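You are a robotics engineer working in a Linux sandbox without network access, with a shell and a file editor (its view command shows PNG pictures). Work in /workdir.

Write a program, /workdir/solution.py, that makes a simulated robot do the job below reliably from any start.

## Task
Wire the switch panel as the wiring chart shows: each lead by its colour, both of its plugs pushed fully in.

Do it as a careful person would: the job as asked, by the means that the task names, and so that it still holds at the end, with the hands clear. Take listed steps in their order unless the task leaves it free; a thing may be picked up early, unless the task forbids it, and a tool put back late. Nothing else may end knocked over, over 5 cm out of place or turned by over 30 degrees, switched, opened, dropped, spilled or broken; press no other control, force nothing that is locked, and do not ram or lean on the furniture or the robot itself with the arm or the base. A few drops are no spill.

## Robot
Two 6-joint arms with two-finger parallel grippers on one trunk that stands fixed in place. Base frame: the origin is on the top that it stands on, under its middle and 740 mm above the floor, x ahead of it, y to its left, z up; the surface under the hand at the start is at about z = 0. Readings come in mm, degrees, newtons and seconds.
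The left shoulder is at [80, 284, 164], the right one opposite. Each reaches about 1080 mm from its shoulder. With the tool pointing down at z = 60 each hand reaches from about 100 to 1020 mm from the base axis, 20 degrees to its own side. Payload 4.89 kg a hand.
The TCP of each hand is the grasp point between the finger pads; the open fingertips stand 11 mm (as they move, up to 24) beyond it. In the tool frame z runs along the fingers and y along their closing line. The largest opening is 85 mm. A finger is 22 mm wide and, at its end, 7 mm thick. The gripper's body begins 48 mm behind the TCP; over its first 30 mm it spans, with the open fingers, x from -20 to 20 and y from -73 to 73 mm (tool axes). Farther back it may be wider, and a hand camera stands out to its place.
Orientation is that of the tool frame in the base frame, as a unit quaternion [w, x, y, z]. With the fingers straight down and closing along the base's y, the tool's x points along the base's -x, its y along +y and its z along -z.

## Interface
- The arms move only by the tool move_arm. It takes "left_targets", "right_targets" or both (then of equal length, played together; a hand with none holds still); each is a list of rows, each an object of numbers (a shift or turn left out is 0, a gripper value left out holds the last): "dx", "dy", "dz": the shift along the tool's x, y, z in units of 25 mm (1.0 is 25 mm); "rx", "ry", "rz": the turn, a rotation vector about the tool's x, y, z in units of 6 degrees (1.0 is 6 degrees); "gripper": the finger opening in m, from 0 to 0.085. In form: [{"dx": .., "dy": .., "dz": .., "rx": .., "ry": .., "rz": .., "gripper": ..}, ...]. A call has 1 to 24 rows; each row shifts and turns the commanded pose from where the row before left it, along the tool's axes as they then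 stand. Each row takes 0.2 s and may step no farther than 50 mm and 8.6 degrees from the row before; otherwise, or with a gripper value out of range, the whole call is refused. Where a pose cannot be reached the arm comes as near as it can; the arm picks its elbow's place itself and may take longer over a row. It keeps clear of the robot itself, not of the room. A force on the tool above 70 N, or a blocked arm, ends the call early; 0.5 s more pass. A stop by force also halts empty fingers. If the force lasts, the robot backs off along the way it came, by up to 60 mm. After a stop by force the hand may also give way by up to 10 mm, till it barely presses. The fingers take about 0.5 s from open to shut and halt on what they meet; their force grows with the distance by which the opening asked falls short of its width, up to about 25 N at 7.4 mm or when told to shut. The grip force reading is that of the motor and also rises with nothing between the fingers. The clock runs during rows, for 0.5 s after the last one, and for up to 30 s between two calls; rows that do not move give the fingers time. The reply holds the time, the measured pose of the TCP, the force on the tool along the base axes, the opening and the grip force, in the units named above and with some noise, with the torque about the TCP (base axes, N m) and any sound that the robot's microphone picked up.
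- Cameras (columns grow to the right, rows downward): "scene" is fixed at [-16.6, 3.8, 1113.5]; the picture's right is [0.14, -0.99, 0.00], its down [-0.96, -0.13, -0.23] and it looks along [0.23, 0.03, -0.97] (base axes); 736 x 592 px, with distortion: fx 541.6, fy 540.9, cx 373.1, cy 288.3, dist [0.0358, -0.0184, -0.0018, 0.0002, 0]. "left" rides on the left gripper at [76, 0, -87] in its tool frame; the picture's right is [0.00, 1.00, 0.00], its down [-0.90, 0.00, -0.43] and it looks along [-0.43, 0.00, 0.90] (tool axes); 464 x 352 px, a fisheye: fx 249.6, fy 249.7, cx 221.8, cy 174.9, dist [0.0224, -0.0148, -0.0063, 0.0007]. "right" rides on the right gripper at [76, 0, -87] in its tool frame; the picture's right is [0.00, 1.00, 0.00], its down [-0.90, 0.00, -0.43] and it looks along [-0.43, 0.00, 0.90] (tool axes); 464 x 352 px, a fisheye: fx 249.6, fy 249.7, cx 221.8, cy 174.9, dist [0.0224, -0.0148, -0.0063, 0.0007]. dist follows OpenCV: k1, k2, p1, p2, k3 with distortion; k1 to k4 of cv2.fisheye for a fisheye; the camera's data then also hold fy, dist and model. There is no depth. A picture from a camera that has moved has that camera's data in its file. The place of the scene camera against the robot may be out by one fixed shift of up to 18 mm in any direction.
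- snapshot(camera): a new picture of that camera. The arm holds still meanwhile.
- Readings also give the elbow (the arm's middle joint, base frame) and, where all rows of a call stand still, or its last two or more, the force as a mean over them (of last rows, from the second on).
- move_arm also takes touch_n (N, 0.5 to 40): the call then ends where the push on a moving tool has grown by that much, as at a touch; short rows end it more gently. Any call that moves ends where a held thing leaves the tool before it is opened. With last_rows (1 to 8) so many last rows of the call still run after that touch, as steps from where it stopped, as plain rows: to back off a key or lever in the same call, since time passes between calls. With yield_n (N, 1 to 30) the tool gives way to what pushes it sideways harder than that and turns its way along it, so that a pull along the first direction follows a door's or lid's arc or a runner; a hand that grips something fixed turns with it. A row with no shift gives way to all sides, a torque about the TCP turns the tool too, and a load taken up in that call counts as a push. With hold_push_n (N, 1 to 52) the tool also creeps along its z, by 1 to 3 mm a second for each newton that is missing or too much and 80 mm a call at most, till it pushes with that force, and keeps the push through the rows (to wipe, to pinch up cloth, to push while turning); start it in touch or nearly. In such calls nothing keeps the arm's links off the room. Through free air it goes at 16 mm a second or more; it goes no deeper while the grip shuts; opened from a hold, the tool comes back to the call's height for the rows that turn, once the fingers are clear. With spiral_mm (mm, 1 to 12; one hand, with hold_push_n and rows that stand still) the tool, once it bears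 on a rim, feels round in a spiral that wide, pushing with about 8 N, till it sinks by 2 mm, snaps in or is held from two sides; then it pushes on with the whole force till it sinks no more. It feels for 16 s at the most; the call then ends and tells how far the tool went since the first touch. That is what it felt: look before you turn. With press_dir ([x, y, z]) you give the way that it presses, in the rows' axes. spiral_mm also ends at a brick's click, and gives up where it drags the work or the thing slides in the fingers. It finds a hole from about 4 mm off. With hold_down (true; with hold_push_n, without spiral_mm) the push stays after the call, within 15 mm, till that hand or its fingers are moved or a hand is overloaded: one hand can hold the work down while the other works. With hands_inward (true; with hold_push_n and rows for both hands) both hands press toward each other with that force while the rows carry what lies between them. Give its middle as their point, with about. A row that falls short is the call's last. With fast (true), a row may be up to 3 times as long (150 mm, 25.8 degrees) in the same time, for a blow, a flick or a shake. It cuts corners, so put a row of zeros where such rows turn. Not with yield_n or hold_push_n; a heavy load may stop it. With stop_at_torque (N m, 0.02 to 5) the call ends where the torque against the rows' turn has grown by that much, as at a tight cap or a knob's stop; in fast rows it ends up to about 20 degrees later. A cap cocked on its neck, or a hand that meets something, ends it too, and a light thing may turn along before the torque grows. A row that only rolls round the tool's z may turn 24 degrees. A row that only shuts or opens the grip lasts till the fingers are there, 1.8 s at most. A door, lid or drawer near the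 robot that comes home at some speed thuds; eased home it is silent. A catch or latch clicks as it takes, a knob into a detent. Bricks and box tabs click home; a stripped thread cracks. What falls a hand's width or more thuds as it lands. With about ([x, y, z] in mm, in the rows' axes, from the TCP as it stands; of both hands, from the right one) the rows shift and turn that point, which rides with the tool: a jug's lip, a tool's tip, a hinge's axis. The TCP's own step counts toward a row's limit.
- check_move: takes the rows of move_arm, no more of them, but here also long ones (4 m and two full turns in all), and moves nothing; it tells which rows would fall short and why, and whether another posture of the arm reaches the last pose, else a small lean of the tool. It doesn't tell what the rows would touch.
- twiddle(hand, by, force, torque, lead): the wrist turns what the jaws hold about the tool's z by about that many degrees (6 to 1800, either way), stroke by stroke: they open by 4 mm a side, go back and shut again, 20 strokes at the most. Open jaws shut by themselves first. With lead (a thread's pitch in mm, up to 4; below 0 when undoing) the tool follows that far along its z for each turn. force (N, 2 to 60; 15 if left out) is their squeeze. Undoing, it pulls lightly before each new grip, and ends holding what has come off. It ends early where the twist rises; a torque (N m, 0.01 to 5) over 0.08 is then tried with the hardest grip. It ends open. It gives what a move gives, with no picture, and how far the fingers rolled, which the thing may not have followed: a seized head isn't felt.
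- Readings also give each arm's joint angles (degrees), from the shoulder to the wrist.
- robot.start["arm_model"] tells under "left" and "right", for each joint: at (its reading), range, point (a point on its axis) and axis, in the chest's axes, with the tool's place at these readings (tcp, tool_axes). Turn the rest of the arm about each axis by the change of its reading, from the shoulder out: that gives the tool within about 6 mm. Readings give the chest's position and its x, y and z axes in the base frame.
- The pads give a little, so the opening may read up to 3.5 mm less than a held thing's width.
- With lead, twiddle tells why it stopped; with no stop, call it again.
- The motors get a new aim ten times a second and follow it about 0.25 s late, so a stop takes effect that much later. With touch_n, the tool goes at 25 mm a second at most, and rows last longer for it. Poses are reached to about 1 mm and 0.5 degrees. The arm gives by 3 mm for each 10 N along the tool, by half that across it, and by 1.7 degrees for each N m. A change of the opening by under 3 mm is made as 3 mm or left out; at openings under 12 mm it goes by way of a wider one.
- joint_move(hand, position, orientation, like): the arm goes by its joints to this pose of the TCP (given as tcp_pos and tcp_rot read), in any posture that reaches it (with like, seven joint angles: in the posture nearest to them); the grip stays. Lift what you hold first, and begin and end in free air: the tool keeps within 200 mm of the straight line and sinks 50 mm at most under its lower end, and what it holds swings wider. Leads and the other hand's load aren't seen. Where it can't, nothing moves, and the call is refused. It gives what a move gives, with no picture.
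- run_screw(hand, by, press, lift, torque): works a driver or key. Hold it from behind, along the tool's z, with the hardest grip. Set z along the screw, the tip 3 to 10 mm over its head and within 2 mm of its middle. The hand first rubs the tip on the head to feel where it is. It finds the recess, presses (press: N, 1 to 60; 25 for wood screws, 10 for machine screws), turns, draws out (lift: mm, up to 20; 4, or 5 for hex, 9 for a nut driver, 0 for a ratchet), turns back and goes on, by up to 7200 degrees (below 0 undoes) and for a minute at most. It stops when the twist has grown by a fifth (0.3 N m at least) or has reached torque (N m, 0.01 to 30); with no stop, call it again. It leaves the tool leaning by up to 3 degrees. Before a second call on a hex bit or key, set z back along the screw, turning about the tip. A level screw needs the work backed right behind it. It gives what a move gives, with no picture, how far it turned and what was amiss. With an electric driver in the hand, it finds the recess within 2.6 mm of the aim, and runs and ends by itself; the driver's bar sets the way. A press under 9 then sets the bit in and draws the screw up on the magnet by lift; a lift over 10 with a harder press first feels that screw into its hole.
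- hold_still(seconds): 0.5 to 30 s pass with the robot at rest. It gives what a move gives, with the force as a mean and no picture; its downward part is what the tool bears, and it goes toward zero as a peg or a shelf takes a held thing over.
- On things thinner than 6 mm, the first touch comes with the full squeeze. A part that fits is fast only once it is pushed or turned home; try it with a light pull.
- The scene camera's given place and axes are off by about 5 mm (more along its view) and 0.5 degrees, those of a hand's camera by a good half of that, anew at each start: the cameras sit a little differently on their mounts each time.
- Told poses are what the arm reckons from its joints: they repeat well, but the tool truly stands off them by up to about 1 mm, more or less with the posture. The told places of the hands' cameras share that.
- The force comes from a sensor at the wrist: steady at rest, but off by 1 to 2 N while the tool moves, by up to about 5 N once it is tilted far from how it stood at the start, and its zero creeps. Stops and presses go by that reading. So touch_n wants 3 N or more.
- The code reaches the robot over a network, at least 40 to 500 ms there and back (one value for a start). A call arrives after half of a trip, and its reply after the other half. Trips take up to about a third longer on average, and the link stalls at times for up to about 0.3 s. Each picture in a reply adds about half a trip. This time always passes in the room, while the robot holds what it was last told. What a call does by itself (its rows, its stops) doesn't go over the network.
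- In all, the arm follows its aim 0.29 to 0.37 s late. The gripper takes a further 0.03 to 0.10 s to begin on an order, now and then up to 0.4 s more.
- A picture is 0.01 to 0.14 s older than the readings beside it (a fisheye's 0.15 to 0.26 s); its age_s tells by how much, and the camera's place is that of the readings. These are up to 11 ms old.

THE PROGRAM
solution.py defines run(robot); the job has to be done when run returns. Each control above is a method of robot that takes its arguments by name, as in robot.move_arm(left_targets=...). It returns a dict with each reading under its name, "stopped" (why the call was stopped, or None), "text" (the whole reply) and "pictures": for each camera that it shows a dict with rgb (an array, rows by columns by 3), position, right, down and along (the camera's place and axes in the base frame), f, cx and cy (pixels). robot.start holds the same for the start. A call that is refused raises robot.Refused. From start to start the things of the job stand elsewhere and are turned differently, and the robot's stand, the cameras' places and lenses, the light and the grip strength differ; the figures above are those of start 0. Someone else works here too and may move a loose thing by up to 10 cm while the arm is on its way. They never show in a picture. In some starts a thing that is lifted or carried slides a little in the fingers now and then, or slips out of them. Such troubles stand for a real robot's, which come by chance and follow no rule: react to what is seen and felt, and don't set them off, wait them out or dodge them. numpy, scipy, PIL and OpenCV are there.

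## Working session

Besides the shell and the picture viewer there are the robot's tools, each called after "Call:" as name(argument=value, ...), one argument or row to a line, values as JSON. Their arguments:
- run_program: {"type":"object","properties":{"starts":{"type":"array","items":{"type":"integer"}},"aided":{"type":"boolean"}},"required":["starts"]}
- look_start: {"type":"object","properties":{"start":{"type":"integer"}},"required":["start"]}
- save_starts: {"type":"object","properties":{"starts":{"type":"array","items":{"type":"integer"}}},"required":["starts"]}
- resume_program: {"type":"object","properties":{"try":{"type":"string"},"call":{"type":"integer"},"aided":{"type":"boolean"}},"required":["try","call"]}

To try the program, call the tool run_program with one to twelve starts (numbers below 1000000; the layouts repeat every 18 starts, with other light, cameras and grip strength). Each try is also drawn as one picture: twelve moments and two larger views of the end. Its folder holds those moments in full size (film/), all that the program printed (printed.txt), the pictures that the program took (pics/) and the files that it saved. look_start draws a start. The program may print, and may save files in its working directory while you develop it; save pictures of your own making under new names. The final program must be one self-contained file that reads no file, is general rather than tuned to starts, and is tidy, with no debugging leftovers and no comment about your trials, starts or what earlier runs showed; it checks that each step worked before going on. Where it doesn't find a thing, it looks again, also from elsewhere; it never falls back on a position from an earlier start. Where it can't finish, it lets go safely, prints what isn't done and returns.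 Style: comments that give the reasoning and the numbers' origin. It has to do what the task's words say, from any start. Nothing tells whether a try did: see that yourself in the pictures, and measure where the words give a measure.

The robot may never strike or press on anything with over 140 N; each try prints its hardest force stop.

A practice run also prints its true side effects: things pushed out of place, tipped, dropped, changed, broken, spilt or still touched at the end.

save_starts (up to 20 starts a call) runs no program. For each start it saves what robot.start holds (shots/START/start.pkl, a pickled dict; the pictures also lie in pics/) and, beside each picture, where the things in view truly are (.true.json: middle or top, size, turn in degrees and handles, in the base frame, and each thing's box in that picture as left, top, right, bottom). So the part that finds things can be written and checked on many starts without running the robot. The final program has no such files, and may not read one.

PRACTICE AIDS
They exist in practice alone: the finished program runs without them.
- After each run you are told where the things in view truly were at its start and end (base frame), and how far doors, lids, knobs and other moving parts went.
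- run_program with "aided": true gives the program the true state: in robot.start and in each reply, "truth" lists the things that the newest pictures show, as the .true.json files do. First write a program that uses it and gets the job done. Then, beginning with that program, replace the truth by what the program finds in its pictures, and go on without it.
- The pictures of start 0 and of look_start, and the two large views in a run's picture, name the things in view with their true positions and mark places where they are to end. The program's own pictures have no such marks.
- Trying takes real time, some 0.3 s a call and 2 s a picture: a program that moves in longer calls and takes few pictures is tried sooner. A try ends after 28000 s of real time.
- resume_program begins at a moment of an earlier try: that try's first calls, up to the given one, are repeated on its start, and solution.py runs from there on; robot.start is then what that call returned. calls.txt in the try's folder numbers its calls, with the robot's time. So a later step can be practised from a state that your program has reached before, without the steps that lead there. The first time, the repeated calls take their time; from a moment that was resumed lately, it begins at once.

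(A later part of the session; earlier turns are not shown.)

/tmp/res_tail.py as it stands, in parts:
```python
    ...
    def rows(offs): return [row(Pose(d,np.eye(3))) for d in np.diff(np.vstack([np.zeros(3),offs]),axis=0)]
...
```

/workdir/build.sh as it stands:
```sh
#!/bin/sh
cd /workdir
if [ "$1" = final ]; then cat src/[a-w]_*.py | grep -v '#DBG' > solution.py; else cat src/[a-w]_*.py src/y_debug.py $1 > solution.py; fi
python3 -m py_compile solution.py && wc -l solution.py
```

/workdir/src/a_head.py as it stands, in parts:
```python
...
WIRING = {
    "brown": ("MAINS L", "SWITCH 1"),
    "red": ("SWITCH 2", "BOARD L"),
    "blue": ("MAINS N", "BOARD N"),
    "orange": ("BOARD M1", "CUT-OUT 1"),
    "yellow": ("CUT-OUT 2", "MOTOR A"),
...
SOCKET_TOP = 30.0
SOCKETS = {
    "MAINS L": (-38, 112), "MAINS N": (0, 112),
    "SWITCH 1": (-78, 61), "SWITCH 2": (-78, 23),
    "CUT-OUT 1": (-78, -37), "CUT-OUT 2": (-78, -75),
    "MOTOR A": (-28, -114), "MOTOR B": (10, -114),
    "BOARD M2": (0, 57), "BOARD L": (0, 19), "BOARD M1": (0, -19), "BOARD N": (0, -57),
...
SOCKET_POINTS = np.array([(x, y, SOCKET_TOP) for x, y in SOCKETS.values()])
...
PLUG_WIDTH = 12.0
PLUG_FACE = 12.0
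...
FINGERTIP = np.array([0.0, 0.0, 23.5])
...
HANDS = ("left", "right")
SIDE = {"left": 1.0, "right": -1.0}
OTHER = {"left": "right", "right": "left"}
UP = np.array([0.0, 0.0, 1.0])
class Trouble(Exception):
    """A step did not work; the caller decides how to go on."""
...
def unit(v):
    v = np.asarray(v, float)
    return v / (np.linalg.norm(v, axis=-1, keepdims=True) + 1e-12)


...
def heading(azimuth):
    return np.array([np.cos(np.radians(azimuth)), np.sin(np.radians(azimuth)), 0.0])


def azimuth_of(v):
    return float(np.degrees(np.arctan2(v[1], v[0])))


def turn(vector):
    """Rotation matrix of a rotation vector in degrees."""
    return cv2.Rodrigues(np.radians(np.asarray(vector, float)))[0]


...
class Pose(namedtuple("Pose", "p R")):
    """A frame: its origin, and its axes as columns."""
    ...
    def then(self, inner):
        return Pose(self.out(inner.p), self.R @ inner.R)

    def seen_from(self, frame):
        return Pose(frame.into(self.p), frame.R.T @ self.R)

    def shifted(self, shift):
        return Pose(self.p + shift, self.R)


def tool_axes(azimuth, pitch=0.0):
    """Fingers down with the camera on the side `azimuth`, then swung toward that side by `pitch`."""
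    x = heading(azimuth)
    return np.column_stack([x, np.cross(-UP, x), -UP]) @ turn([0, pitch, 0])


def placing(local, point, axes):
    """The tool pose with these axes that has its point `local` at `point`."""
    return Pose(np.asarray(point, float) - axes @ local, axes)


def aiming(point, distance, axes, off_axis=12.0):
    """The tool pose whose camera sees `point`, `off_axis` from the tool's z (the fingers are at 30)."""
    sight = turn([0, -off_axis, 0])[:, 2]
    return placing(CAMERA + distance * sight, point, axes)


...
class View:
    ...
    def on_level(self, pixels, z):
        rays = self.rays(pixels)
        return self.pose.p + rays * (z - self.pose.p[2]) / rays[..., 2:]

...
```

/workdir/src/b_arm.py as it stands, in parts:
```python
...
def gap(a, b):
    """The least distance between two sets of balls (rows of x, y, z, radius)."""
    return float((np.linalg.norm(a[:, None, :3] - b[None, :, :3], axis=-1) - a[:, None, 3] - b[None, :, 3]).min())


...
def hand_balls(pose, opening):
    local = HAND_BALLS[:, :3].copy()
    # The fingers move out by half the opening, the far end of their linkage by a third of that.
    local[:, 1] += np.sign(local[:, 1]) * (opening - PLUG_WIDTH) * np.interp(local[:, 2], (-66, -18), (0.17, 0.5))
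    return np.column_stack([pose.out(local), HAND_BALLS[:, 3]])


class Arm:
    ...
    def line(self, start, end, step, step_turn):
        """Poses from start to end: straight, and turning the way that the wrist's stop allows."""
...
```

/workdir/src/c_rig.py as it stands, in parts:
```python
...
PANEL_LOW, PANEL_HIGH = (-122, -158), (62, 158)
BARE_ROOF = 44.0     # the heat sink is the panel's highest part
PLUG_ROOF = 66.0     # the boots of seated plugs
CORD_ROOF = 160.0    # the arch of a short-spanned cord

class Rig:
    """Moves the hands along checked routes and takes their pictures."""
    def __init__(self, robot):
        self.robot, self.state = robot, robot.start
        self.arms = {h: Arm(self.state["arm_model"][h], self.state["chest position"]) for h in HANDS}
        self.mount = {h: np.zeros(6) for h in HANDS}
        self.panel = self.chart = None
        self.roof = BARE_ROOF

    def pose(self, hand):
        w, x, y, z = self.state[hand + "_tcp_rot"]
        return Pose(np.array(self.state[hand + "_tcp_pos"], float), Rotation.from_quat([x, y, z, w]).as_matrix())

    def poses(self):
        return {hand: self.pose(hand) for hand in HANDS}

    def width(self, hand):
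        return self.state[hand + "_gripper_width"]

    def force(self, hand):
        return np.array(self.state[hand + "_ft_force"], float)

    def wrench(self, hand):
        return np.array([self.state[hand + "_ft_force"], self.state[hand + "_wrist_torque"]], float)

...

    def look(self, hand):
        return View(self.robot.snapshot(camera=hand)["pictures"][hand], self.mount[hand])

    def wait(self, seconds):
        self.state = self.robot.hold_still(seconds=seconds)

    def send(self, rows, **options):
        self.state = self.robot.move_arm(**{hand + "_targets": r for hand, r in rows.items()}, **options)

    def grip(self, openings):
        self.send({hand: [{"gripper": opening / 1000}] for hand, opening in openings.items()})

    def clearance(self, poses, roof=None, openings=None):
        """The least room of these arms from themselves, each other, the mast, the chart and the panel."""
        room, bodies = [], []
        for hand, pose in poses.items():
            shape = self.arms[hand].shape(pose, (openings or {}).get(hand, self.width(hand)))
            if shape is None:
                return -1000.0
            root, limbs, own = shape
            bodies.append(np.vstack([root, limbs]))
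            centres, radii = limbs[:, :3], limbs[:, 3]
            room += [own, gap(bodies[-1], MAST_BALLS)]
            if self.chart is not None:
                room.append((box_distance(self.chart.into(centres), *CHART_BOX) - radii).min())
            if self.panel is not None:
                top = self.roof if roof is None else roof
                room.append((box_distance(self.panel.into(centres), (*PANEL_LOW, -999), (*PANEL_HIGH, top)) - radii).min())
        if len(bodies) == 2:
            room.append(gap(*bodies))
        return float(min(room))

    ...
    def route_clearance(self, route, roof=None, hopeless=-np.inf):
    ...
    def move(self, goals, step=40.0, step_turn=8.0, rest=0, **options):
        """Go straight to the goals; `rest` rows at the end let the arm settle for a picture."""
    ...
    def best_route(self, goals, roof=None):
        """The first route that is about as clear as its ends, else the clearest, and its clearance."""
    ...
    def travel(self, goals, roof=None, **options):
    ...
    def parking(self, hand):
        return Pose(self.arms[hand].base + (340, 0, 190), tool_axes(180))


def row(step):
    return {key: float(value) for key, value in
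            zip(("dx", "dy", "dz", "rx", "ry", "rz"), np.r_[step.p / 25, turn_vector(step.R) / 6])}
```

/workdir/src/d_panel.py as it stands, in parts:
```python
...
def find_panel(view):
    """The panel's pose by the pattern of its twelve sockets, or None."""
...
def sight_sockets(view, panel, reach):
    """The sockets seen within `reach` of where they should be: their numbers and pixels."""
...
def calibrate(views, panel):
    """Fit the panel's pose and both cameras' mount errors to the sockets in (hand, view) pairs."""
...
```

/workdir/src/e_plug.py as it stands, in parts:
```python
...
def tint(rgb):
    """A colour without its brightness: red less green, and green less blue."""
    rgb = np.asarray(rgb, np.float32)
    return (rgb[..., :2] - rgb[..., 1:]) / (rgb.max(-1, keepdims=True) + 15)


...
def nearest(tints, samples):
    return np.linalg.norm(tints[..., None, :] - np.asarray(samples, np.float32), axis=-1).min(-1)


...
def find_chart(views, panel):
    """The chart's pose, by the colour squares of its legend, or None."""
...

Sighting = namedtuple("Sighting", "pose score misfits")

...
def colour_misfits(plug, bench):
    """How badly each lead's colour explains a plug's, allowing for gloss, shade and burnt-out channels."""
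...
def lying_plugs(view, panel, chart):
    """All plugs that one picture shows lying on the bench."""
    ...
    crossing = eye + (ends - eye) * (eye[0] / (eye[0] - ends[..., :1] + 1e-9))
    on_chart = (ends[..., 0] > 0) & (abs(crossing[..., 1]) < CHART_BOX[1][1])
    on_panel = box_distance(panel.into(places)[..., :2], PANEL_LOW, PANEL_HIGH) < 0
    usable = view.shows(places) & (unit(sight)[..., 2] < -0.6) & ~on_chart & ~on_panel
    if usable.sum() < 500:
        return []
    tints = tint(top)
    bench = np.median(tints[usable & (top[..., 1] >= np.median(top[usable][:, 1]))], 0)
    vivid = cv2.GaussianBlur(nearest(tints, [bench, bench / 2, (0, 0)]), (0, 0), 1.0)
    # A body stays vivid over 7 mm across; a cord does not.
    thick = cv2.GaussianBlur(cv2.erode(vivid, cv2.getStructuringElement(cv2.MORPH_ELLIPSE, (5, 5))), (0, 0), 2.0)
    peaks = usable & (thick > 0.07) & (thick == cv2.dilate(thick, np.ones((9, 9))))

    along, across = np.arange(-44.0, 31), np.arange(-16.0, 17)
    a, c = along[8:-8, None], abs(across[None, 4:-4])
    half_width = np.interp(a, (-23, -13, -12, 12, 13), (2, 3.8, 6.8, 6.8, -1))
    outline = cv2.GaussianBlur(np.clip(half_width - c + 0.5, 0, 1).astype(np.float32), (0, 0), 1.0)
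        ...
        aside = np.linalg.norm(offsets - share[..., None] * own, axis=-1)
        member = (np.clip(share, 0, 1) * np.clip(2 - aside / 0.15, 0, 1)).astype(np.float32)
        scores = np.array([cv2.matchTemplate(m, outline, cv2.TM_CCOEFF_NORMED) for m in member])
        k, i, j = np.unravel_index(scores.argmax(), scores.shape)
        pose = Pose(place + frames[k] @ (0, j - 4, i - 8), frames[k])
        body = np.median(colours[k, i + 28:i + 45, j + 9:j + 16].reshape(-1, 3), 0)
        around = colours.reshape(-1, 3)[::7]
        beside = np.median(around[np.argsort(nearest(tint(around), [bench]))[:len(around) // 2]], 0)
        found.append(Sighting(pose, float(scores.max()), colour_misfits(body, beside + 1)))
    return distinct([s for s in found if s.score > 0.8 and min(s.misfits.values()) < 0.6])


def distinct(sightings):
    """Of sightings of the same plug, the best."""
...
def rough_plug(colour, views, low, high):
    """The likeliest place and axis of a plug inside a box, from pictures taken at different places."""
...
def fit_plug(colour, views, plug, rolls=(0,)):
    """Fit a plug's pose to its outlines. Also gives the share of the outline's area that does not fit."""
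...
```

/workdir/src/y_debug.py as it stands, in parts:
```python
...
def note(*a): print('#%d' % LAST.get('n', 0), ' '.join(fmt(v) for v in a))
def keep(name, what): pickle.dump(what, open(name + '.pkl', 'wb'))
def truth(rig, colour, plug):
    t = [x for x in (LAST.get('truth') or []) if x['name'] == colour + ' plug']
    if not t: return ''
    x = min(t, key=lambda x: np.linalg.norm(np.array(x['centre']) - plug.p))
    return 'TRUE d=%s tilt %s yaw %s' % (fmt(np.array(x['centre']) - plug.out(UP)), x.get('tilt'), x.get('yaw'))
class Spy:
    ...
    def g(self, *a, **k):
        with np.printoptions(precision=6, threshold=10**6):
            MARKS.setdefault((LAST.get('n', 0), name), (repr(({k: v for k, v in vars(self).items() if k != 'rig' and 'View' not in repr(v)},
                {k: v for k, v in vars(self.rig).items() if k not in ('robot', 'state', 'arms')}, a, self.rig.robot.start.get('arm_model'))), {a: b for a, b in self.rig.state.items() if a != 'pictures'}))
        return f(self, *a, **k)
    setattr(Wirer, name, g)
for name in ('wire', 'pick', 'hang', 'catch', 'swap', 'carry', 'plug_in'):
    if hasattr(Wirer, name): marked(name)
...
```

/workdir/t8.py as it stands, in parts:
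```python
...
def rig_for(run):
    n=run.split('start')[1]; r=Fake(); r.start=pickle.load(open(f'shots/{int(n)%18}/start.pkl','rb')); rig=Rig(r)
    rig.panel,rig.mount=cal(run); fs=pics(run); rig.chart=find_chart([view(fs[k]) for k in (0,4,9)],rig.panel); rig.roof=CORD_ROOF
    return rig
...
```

View /workdir/v/a.png

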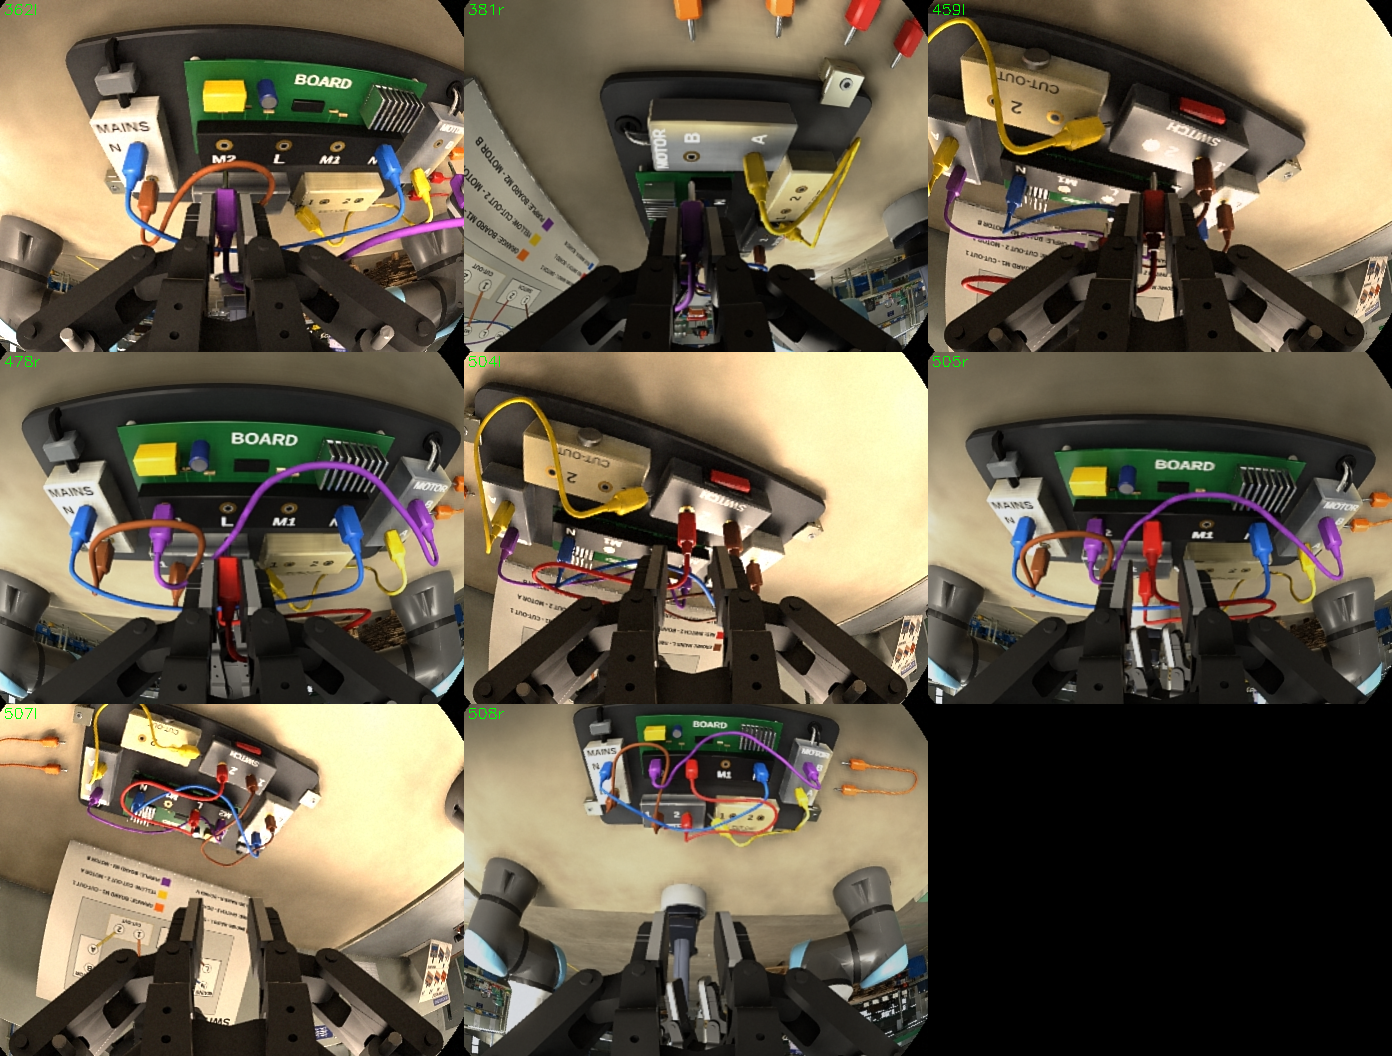

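```bash
cd /workdir; python3 - <<'E'
f='/workdir/src/c_rig.py'; s=open(f).read()
s=s.replace('''CORD_ROOF = 160.0    # the arch of a short-spanned cord''','''CORD_ROOF = 110.0    # plugged cords flop over and stay under this''')
s=s.replace('''BARE_ROOF = 44.0     # the heat sink is the panel's highest part\n''','')
s=s.replace("        self.roof = BARE_ROOF\n","        self.sounds = []\n")
s=s.replace("roof=None","roof=CORD_ROOF").replace("                top = self.roof if roof is None else roof\n","").replace("(*PANEL_HIGH, top)","(*PANEL_HIGH, roof)")
s=s.replace('''r for hand, r in rows.items()}, **options)
''','''r for hand, r in rows.items()}, **options)
        self.sounds += [word for line in self.state["text"].splitlines() if line.startswith("heard")
                        for word in ("snap", "pop") if word in line]
''')
a=s.index("    def wrench(self"); b=s.index("    def look(self")
s=s[:a]+'''    def shift(self, hand, offsets, **options):
        """Lead the commanded pose through these offsets from where it is, a row for each."""
        steps = np.diff(np.vstack([np.zeros(3), offsets]), axis=0) @ self.pose(hand).R
        self.send({hand: [row(Pose(step, np.eye(3))) for step in steps]}, **options)

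'''+s[b:]
open(f,'w').write(s)

f='/workdir/src/e_plug.py'; s=open(f).read()
s=s.replace('"pose score misfits")','"pose score misfits crowding")')
s=s.replace('''        found.append(Sighting(pose, float(scores.max()), colour_misfits(body, beside + 1)))
''','''        # Whatever else is vivid where the fingers will close would be pinched along.
        zone = np.s_[k, i + 24:i + 49]
        foreign = (nearest(tint(colours[zone]), dull) > 0.17) & (aside[zone] > 0.2)
        foreign |= (member[zone] > 0.5) & (abs(across - (j - 4)) > 10)
        found.append(Sighting(pose, float(scores.max()), colour_misfits(body, beside + 1), float(foreign.mean())))
''')
s=s.replace("    vivid = cv2.GaussianBlur(nearest(tints, [bench, bench / 2, (0, 0)]), (0, 0), 1.0)","    dull = [bench, bench / 2, (0, 0)]\n    vivid = cv2.GaussianBlur(nearest(tints, dull), (0, 0), 1.0)")
open(f,'w').write(s)
E
cat > src/f_job.py <<'E'
# ------------------------------------------------------------------ the job

# A plug as it is held for plugging in, in the tool frame: 30 degrees off the fingers,
# so that the cord passes the palm and the camera sees the pin.
GRASP = Pose(np.array([1.0, 0.0, 19.0]), turn([0, 30, 0]))
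# The side to which a hand leans: away from the other hand, or out from the panel.
OWN_SIDE = {"left": 90.0, "right": 270.0}
OUTWARD = {"MAINS": 90.0, "SWITCH": 180.0, "CUT-OUT": 180.0, "MOTOR": 270.0, "BOARD": 0.0}
# The leads at the panel's rim go first: their loops cover the fewest free sockets.
ORDER = ("brown", "yellow", "blue", "purple", "red", "orange")
# Ways to hold a hand for looking down, as (azimuth, pitch), the best first.
STANCES = [(azimuth, pitch) for azimuth in (180, 130, 230, 80, 280) for pitch in (10, 25, 40)]


def hanging_offset(axis):
    """Where a lead's free plug hangs from the held one, whose pin points along `axis` (measured)."""
    rise = np.degrees(np.arcsin(-axis[2]))
    return (heading(azimuth_of(-axis)) * np.interp(rise, (-30, 0, 50, 70), (31, 55, 51, 45))
            - UP * np.interp(rise, (-30, 0, 50, 70), (277, 257, 224, 210)))


def leaning(azimuth, angle):
    """The turn that leans an upright hand toward `azimuth`."""
    return turn(angle * heading(azimuth + 90))


def between_pads(plug):
    """A plug's pose in the tool frame once the closing fingers have centred and squared it."""
    return Pose(plug.p * (1, 0, 1), turn([0, np.degrees(np.arctan2(plug.R[0, 2], plug.R[2, 2])), 0]))


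class Wirer:
    def __init__(self, robot):
        self.rig = Rig(robot)
        self.lying = {colour: [] for colour in ORDER}   # the leads still to wire, and their plugs as last seen
        self.held = {}                                  # for each hand its plug, in the tool frame
        self.ready = set()                              # the hands that hold theirs fit for plugging in
        self.station = None                             # where the free plug of the lead in hand hangs

    # -- looking

    def vantage(self, hand, point, distance, stances=STANCES):
        """A picture of the point from the first stance that the arm has room for."""
        rig = self.rig
        for azimuth, pitch in stances:
            goals = {hand: aiming(point, distance, tool_axes(azimuth, pitch)), OTHER[hand]: rig.parking(OTHER[hand])}
            if rig.clearance(goals) > 10 and rig.best_route(goals)[1] > min(0, rig.clearance(rig.poses()) - 1):
                rig.travel(goals, rest=2)
                return [(hand, rig.look(hand))]
        return []

    def survey(self):
        """Find the panel and the chart, and calibrate both hand cameras on the sockets."""
        rig = self.rig
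        rig.move({h: pose.shifted(UP * max(0, 340 - pose.p[2])) for h, pose in rig.poses().items()})
        views = []
        for hand, x, y in (("right", 330, 0), ("left", 330, 0), ("right", 260, -100), ("left", 260, 100)):
            views += self.vantage(hand, (x, y, 0), 420, [(180, 0), (180, 10)])
            rig.panel = rig.panel or find_panel(views[-1][1])
            rig.chart = rig.panel and find_chart([view for _, view in views], rig.panel)
            if rig.chart:
                break
        else:
            raise Trouble("the panel and its chart were not found")
        for hand in ("right", "left"):
            # Views from different sides part the mount's error from the panel's place.
            for swing, pitch, distance in ((60, 10, 230), (0, -15, 230), (-90, -15, 260)):
                stances = [(180 + SIDE[hand] * swing, p) for p in (pitch, 0, 10)]
                views += self.vantage(hand, rig.panel.out((-35, 0, SOCKET_TOP)), distance, stances)
        rig.panel, rig.mount = calibrate(views, rig.panel)
        keep('cal', (tuple(rig.panel), rig.mount, tuple(rig.chart)))  #DBG

    def sort_out(self, views):
        """The lying plugs in these pictures, by lead."""
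        rig = self.rig
        sightings = distinct([s for _, view in views for s in lying_plugs(view, rig.panel, rig.chart)])
        slots = 2 * list(self.lying)

        def cost(sighting, colour):
            away = min([np.linalg.norm(sighting.pose.p - s.pose.p) for s in self.lying[colour]], default=100)
            return sighting.misfits[colour] + 0.15 * min(1, away / 200)

        # A lead has two plugs and tends to be where it was: that settles doubtful hues.
        # The spare columns take what is no plug of a lead still to wire.
        costs = [[cost(s, colour) for colour in slots] + [0.55] * len(sightings) for s in sightings]
        found = {colour: [] for colour in self.lying}
        for i, j in zip(*linear_sum_assignment(costs)) if sightings else ():
            if j < len(slots):
                found[slots[j]].append(sightings[i])
        return found

    def search(self, wanted):
        """Look over the bench, farther and farther, until a plug of each wanted lead is seen."""
        x, y, _ = self.rig.panel.p
        views = []
        for places in ([(x + 40, 260, y), (170, 200, 0)], [(70, 150, 0), (x - 40, 400, 0), (x + 120, 330, 0)],
                       [(x + 90, 90, y), (x - 150, 60, y), (x - 40, 220, y), (x + 60, 520, 0)]):
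            for hand in HANDS:
                for ahead, aside, middle in places:
                    views += self.vantage(hand, (ahead, middle + SIDE[hand] * aside, 0), 330)
            found = self.sort_out(views)
            if all(found[colour] for colour in wanted):
                break
        self.lying = found
        note('search', [c[:3] + ''.join(' %.2f/%.2f' % (s.misfits[c], s.crowding) for s in v) for c, v in found.items()])  #DBG

    def locate(self, colour):
        """Look afresh where the lead was; search the bench if it is gone from there."""
        if self.lying[colour]:
            place = np.mean([s.pose.p for s in self.lying[colour]], 0)
            hand = "left" if place[1] > 0 else "right"
            views = self.vantage(hand, place, 280) or self.vantage(OTHER[hand], place, 280)
            self.lying[colour] = self.sort_out(views)[colour]
        if not self.lying[colour]:
            self.search([colour])
        if not self.lying[colour]:
            raise Trouble("not found on the bench")

    # -- taking a lead up

    def plan_pick(self, colour):
        """The hand, plug and grasp from above with the most room."""
        rig, options = self.rig, []
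        for sighting, hand, flip, pitch in itertools.product(self.lying[colour], HANDS, (0, 180), (0, 20, -20, 35, -35)):
            plug = sighting.pose
            # The fingers stop 3.5 mm over the bench, above a cord that lies on it.
            height = 3.5 + 8 * abs(np.sin(np.radians(pitch)))
            grasp = placing(FINGERTIP, (*plug.p[:2], height), tool_axes(azimuth_of(plug.R[:, 2]) + flip, pitch))
            room = min(rig.clearance({hand: grasp.shifted(UP * z), OTHER[hand]: rig.parking(OTHER[hand])},
                                     PLUG_ROOF, {hand: 30}) for z in (0, 60))
            merit = min(room, 20) - 0.3 * abs(pitch) - 300 * sighting.crowding + 0.02 * SIDE[hand] * plug.p[1]
            if room > 0:
                options.append((merit, hand, plug, grasp))
        if not options:
            raise Trouble("no room to pick it up")
        note('pick', colour, [(o[0], o[1], o[2].p, azimuth_of(o[3].R[:, 0])) for o in [max(options, key=lambda o: o[0])]], [s.crowding for s in self.lying[colour]])  #DBG
        return max(options, key=lambda option: option[0])[1:]

    def pick(self, colour):
        """Take one of the lead's plugs as it lies."""
        rig = self.rig
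        self.locate(colour)
        hand, plug, grasp = self.plan_pick(colour)
        rig.grip({hand: 30})
        rig.travel({hand: grasp.shifted(UP * 60), OTHER[hand]: rig.parking(OTHER[hand])}, PLUG_ROOF, rest=2)
        seen = [s.pose for s in self.sort_out([(hand, rig.look(hand))])[colour]
                if np.linalg.norm(s.pose.p - plug.p) < 8 and s.pose.R[:, 2] @ plug.R[:, 2] > 0.95]
        if not seen:
            raise Trouble("the plug is no longer where it was")
        grasp = grasp.shifted(seen[0].p - plug.p)
        rig.move({hand: grasp.shifted(UP * 25)}, step=20)
        rig.move({hand: grasp}, step=5, touch_n=6)
        rig.grip({hand: 0})
        note('  width', rig.width(hand))  #DBG
        if not PLUG_WIDTH - 2 < rig.width(hand) < PLUG_WIDTH + 6:
            rig.grip({hand: 30})
            raise Trouble("the fingers missed the plug")
        self.held[hand] = between_pads(seen[0].seen_from(rig.pose(hand)))
        rig.move({hand: grasp.shifted(UP * 60)}, step=15)

    def holding(self, plug, station, azimuth):
        """The pose of an upright hand with this plug in it that has the lead's free plug hang at the station."""
        axes = tool_axes(azimuth)
        return placing(plug.p, station - hanging_offset(axes @ plug.R[:, 2]), axes)

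    def plan_station(self, hand):
        """A place beside the panel where either hand has room to catch a plug that hangs from the other."""
        rig, other, options = self.rig, OTHER[hand], []
        # The cord is to leave the fingers toward the other hand, which then has the most room.
        azimuth = OWN_SIDE[hand] + (180 if self.held[hand].R[0, 2] < 0 else 0)
        for side, x, swing in itertools.product((1, -1), (320, 360, 400, 440), (0, 35, -35)):
            station = np.array([x, rig.panel.p[1] + side * 255, 140.0])
            first = self.holding(self.held[hand], station, azimuth + swing)
            second = self.holding(GRASP, station, OWN_SIDE[other])
            room = min(rig.clearance({h: pose, OTHER[h]: placing(FINGERTIP, station, tool_axes(OWN_SIDE[OTHER[h]] + d, -40))},
                                     PLUG_ROOF) for h, pose in ((hand, first), (other, second)) for d in (-45, 0, 45))
            distance = np.linalg.norm((station - rig.pose(hand).p)[:2])
            options.append((min(room, 50) - 0.06 * distance - 0.1 * abs(swing), station, first))
        note('station', max(options, key=lambda option: option[0])[:2])  #DBG
        return max(options, key=lambda option: option[0])[1:]

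    def hang(self, hand):
        """Lift the lead clear and let it hang at a station, with the other hand standing by."""
        rig, other = self.rig, OTHER[hand]
        self.station, goal = self.plan_station(hand)
        here = rig.pose(hand)
        if np.linalg.norm(goal.p - here.p) > 100:
            rig.travel({other: rig.parking(other)}, PLUG_ROOF)
            # As straight up as the arm's own shoulder allows, so that the lead is not dragged.
            lifts = [here.shifted((goal.p - here.p) * (share, share, 1)) for share in (0, 0.15, 0.3, 0.5, 0.75, 1)]
            rig.travel({hand: max(lifts, key=lambda p: min(8, rig.route_clearance([{hand: p}], 0)))}, 0, step=25)
        stand_by = placing(FINGERTIP, self.station + 70 * (heading(OWN_SIDE[other]) + UP), tool_axes(OWN_SIDE[other], -30))
        rig.travel({hand: goal, other: stand_by}, step=25, step_turn=7)

    def sight_hanging(self, colour, hand):
        """The hanging plug's pose and the pictures that gave it. They only agree once it hangs still."""
        rig, station = self.rig, self.station
        fans = [[aiming(station, 190, tool_axes(OWN_SIDE[hand] + middle + swing, -30), 25) for swing in (-32, 32, 0)]
                for middle in (0, -15, 15, -30, 30)]
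        fan = max(fans, key=lambda fan: min(15, *(rig.clearance({**rig.poses(), hand: stance}) for stance in fan)))
        for seconds in (2, 5, 10, 15):
            rig.wait(seconds)
            if rig.width(OTHER[hand]) < 1:
                raise Trouble("the lead slipped out of the fingers")
            views = []
            for stance in fan:
                rig.travel({hand: stance}, rest=3)
                views.append(rig.look(hand))
            plug = rough_plug(colour, views, station - (45, 45, 40), station + (45, 45, 60))
            note('catch', hand, plug and (plug.p - station, plug.R[:, 2]))  #DBG
            if plug is not None:
                plug, misfit = fit_plug(colour, views, plug, (0, 30, 60))
                note('  fit', plug.p - station, plug.R[:, 2], azimuth_of(plug.R[:, 1]) % 90, misfit, truth(rig, colour, plug))  #DBG
                if misfit < 0.2:    # a still plug leaves under 0.1
                    return plug, views
        raise Trouble("no plug was seen to hang still")

    def catch(self, colour, hand):
        """Take the hanging plug by two faces, fit for plugging in."""
        rig = self.rig
        rig.grip({hand: 60})
        plug, views = self.sight_hanging(colour, hand)

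        def grasp(plug, back=0.0):
            return placing(GRASP.p + back * UP, plug.p, plug.R @ GRASP.R.T)

        def room(plug):
            return rig.route_clearance([{hand: grasp(plug, 40)}, {hand: grasp(plug)}], PLUG_ROOF)

        plug = max((plug.then(Pose(np.zeros(3), turn([0, 0, roll]))) for roll in range(0, 360, 90)),
                   key=lambda p: min(room(p), 20) + 20 * p.R[:, 0] @ heading(OWN_SIDE[hand]))
        if room(plug) < 3:
            raise Trouble("no room to catch the plug")
        rig.grip({hand: 40})
        for back in (40, 0):
            rig.move({hand: grasp(plug, back)}, step=15, rest=3)
            views.append(rig.look(hand))
            plug, misfit = fit_plug(colour, views, plug)
            note('  fit', plug.p - self.station, plug.R[:, 2], azimuth_of(plug.R[:, 1]) % 90, misfit, truth(rig, colour, plug))  #DBG
            if misfit > 0.3:
                raise Trouble("the hanging plug moved")
        rig.move({hand: grasp(plug)})
        rig.grip({hand: 0})
        rig.look(hand)  #DBG
        note('  width', rig.width(hand), plug.seen_from(rig.pose(hand)).p, truth(rig, colour, plug))  #DBG
        if abs(rig.width(hand) - PLUG_WIDTH) > 2:
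            rig.grip({hand: 60})
            rig.move({hand: grasp(plug, 40)}, step=15)
            raise Trouble("the plug was not caught by its faces")
        self.held[hand] = between_pads(plug.seen_from(rig.pose(hand)))
        self.ready.add(hand)

    def abreast(self):
        """Both hands side by side over the station, leaning apart, the cord slack between them."""
        def axes(hand):
            flipped = self.held[hand].R[0, 2] < 0
            azimuth = azimuth_of(self.rig.pose(hand).R[:, 0]) if flipped else OWN_SIDE[hand]
            return leaning(OWN_SIDE[hand], 30) @ tool_axes(azimuth)

        return {h: placing(self.held[h].p, self.station + 60 * heading(OWN_SIDE[h]) + 120 * UP, axes(h)) for h in HANDS}

    def hand_over(self, giver):
        """Bring the giver's plug to where it will hang from the other hand, so that it barely swings, and let go."""
        rig, taker = self.rig, OTHER[giver]
        middle, aside = self.abreast(), heading(OWN_SIDE[giver])
        low = placing(self.held[giver].p, self.station + 12 * aside + 22 * UP, middle[giver].R)
        route = [middle, {taker: self.holding(self.held[taker], self.station, OWN_SIDE[taker]), giver: low}]
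        note('hand_over', rig.route_clearance(route, PLUG_ROOF))  #DBG
        if rig.route_clearance(route, PLUG_ROOF) < 0:
            raise Trouble("no room to hand the lead over")
        for leg in route:
            rig.move(leg, step=20, step_turn=6, rest=2)
        rig.grip({giver: 34})
        del self.held[giver]
        rig.wait(1.5)
        rig.move({giver: low.shifted(45 * aside + 25 * UP)}, step=10)

    def take_both(self, colour):
        """From whatever the hands hold now, get a plug into each, fit for plugging in."""
        if not self.held:
            self.pick(colour)
        if len(self.held) == 1:
            holder, = self.held
            self.hang(holder)
            self.catch(colour, OTHER[holder])
        for hand in HANDS:
            if hand not in self.ready:
                self.hand_over(hand)
                self.catch(colour, hand)

    # -- plugging in

    def seat(self, socket):
        """The middle of a plug that is fully in this socket."""
        return self.rig.panel.out((*SOCKETS[socket], SOCKET_TOP + PLUG_FACE))

    def upright(self, hand, centre, azimuth):
        """The tool pose that has the held plug upright at `centre`."""
        plug = self.held[hand]
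        return placing(plug.p, centre, tool_axes(azimuth) @ plug.R.T)

    def carry(self, colour):
        """Bring both plugs over their sockets; gives each hand's socket."""
        rig, options = self.rig, []
        plugged = [np.r_[self.seat(socket) + UP * z, radius] for c in WIRING if c not in self.lying
                   for socket in WIRING[c] for z, radius in ((6, 8), (19, 3))]
        for sockets in itertools.permutations(WIRING[colour]):
            for swings in itertools.product((0, 25, -25, 50, -50, 75, -75), repeat=2):
                goals = {h: self.upright(h, self.seat(s), OUTWARD[s.split()[0]] + swing)
                         for h, s, swing in zip(HANDS, sockets, swings)}
                merit = min(rig.clearance(goals, 0), 20) - 0.1 * np.abs(swings).sum()
                if plugged:
                    merit += 2 * min(2, *(gap(hand_balls(p, PLUG_WIDTH), np.array(plugged)) for p in goals.values()))
                options.append((merit, dict(zip(HANDS, sockets)), goals))
        for merit, sockets, goals in sorted(options, key=lambda option: -option[0])[:30]:
            # Coming down outside the socket and then in from the side sweeps other cords off it.
            route = [self.abreast()] + [{h: p.shifted(UP * up + out * unit(p.R[:, 0] * (1, 1, 0))) for h, p in goals.items()}
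                                        for up, out in ((180, 0), (38, 12))]
            room = rig.route_clearance(route, 0)
            if room > 6:
                note('carry', merit, list(sockets.values()), [azimuth_of(g.R[:, 0]) for g in goals.values()], room)  #DBG
                for leg in route:
                    rig.move(leg, step=25, step_turn=6, rest=2)
                return sockets
        raise Trouble("no clear way to the sockets")

    def press_home(self, hand, seat):
        """Push a started plug till it has snapped and sinks no more. Says whether it did."""
        rig = self.rig
        axes = rig.pose(hand).R
        # The pin has 0.4 mm of play and cocks in its hole, most easily in the plane of the pads,
        # where the plug pivots; a wiggle carries it through straight again and again.
        phases = np.r_[np.arange(17) * np.pi / 4, 0, 0]
        wiggle = np.outer(1.5 * np.sin(phases), unit(axes[:, 2] * (1, 1, 0))) + np.outer(0.8 * np.sin(phases / 2), axes[:, 1])
        height = np.inf
        for push in (22, 22, 25, 28, 31):    # it takes about 10 N, and slides in the fingers from about 35
            rig.shift(hand, wiggle, hold_push_n=push, press_dir=[float(v) for v in -axes[2]])
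            before, height = height, rig.pose(hand).out(self.held[hand].p)[2] - seat[2]
            note('    press', rig.pose(hand).out(self.held[hand].p) - seat, rig.force(hand), rig.sounds)  #DBG
            if before - height < 0.25 and ("snap" in rig.sounds or not -2 < height < 10):
                break
        return "snap" in rig.sounds

    def plug_in(self, colour, hand, socket):
        rig = self.rig
        seat, axes = self.seat(socket), rig.pose(hand).R
        view = rig.look(hand)  #DBG
        numbers, pixels = sight_sockets(view, rig.panel, 4)  #DBG
        points = rig.panel.out(SOCKET_POINTS[numbers]); near = np.argsort(np.linalg.norm(points - seat, axis=1))[:3]  #DBG
        note('plug_in', hand, socket, azimuth_of(axes[:, 0]), len(near) and np.median((view.on_level(pixels, points[0, 2]) - points)[near], 0), truth(rig, colour, rig.pose(hand).then(self.held[hand])))  #DBG
        for height in (28, 16, 15):     # the pin's tip ends 3 mm over the socket
            rig.move({hand: self.upright(hand, seat + UP * height, azimuth_of(axes[:, 0]))}, step=4, touch_n=10)
        rig.look(hand)  #DBG
        idle = rig.force(hand)
        rig.sounds.clear()
        rig.shift(hand, np.outer(np.linspace(1, 8, 6), -UP))
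        note('    start', rig.pose(hand).out(self.held[hand].p) - seat, rig.force(hand) - idle)  #DBG
        if (rig.force(hand) - idle)[2] > 12:    # a pin in its hole meets 5 N here, one on the rim 18
            rig.shift(hand, np.zeros((3, 3)), hold_push_n=14, spiral_mm=4, press_dir=[float(v) for v in -axes[2]])
            note('    spiral', rig.pose(hand).out(self.held[hand].p) - seat, rig.force(hand) - idle, [l for l in rig.state['text'].splitlines() if not l.startswith(('left', 'right', 'chest', 'time'))])  #DBG
        home = self.press_home(hand, seat)
        for _ in range(2):      # take the load off: the arm gives by some 0.2 mm a newton
            rig.shift(hand, [(rig.force(hand) - idle) * (0.15, 0.15, 0.24)] * 3)
        rig.look(hand)  #DBG
        note('  in', home, rig.force(hand) - idle, truth(rig, colour, Pose(seat, np.diag([1, -1, -1]))))  #DBG
        if not home:
            self.ready.discard(hand)
            raise Trouble(f"the plug did not go into {socket}")

    def let_go(self):
        """Open just enough to pass the plugs, and draw the fingers out lengthwise between the cords."""
        rig = self.rig
        rig.grip({hand: 22 for hand in HANDS})
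        self.held, self.ready = {}, set()
        rig.move({h: pose.shifted(-60 * pose.R[:, 2]) for h, pose in rig.poses().items()}, step=5, rest=2, touch_n=5)
        for h in HANDS: rig.look(h)  #DBG

    def withdraw(self):
        """Raise hands that are low, which also draws a plug that they hold, and feel what they still hold."""
        rig = self.rig
        for height, step in ((110, 8), (160, 20)):
            low = {h: pose.shifted(UP * (height - pose.p[2])) for h, pose in rig.poses().items() if pose.p[2] < height - 20}
            if low:
                rig.move(low, step=step)
        self.held = {hand: plug for hand, plug in self.held.items() if rig.width(hand) > 1}
        self.ready = {hand for hand in self.ready if hand in self.held and abs(rig.width(hand) - PLUG_WIDTH) < 2}

    def wire(self, colour):
        for attempt in range(8):
            try:
                self.withdraw()
                self.take_both(colour)
                for hand, socket in self.carry(colour).items():
                    self.plug_in(colour, hand, socket)
                break
            except Trouble as trouble:
                print(f"{colour} lead: {trouble}")
        else:
            raise Trouble("gave up")
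        del self.lying[colour]
        try:
            self.let_go()
        except Trouble as trouble:
            print(f"{colour} lead: {trouble}")
        self.withdraw()


def run(robot):
    wirer = Wirer(robot)
    wirer.survey()
    wirer.search(ORDER)
    while wirer.lying:
        # A lead whose plugs lie under another's cord waits till that one is gone.
        wirer.wire(min(wirer.lying, key=lambda c: max(0.02, min([s.crowding for s in wirer.lying[c]], default=1))))
    for hand in HANDS:
        wirer.vantage(hand, wirer.rig.panel.out((-35, 0, SOCKET_TOP)), 280, [(OWN_SIDE[hand], -20)])
        wirer.vantage(hand, wirer.rig.panel.out((-35, 0, SOCKET_TOP)), 280, [(180 - 30 * SIDE[hand], -20), (180, 0)])
    wirer.rig.travel({hand: wirer.rig.parking(hand) for hand in HANDS})
E
sed -i "s/'swap', 'carry'/'hand_over', 'carry'/" src/y_debug.py; ./build.sh
```

```text
1209 solution.py
```

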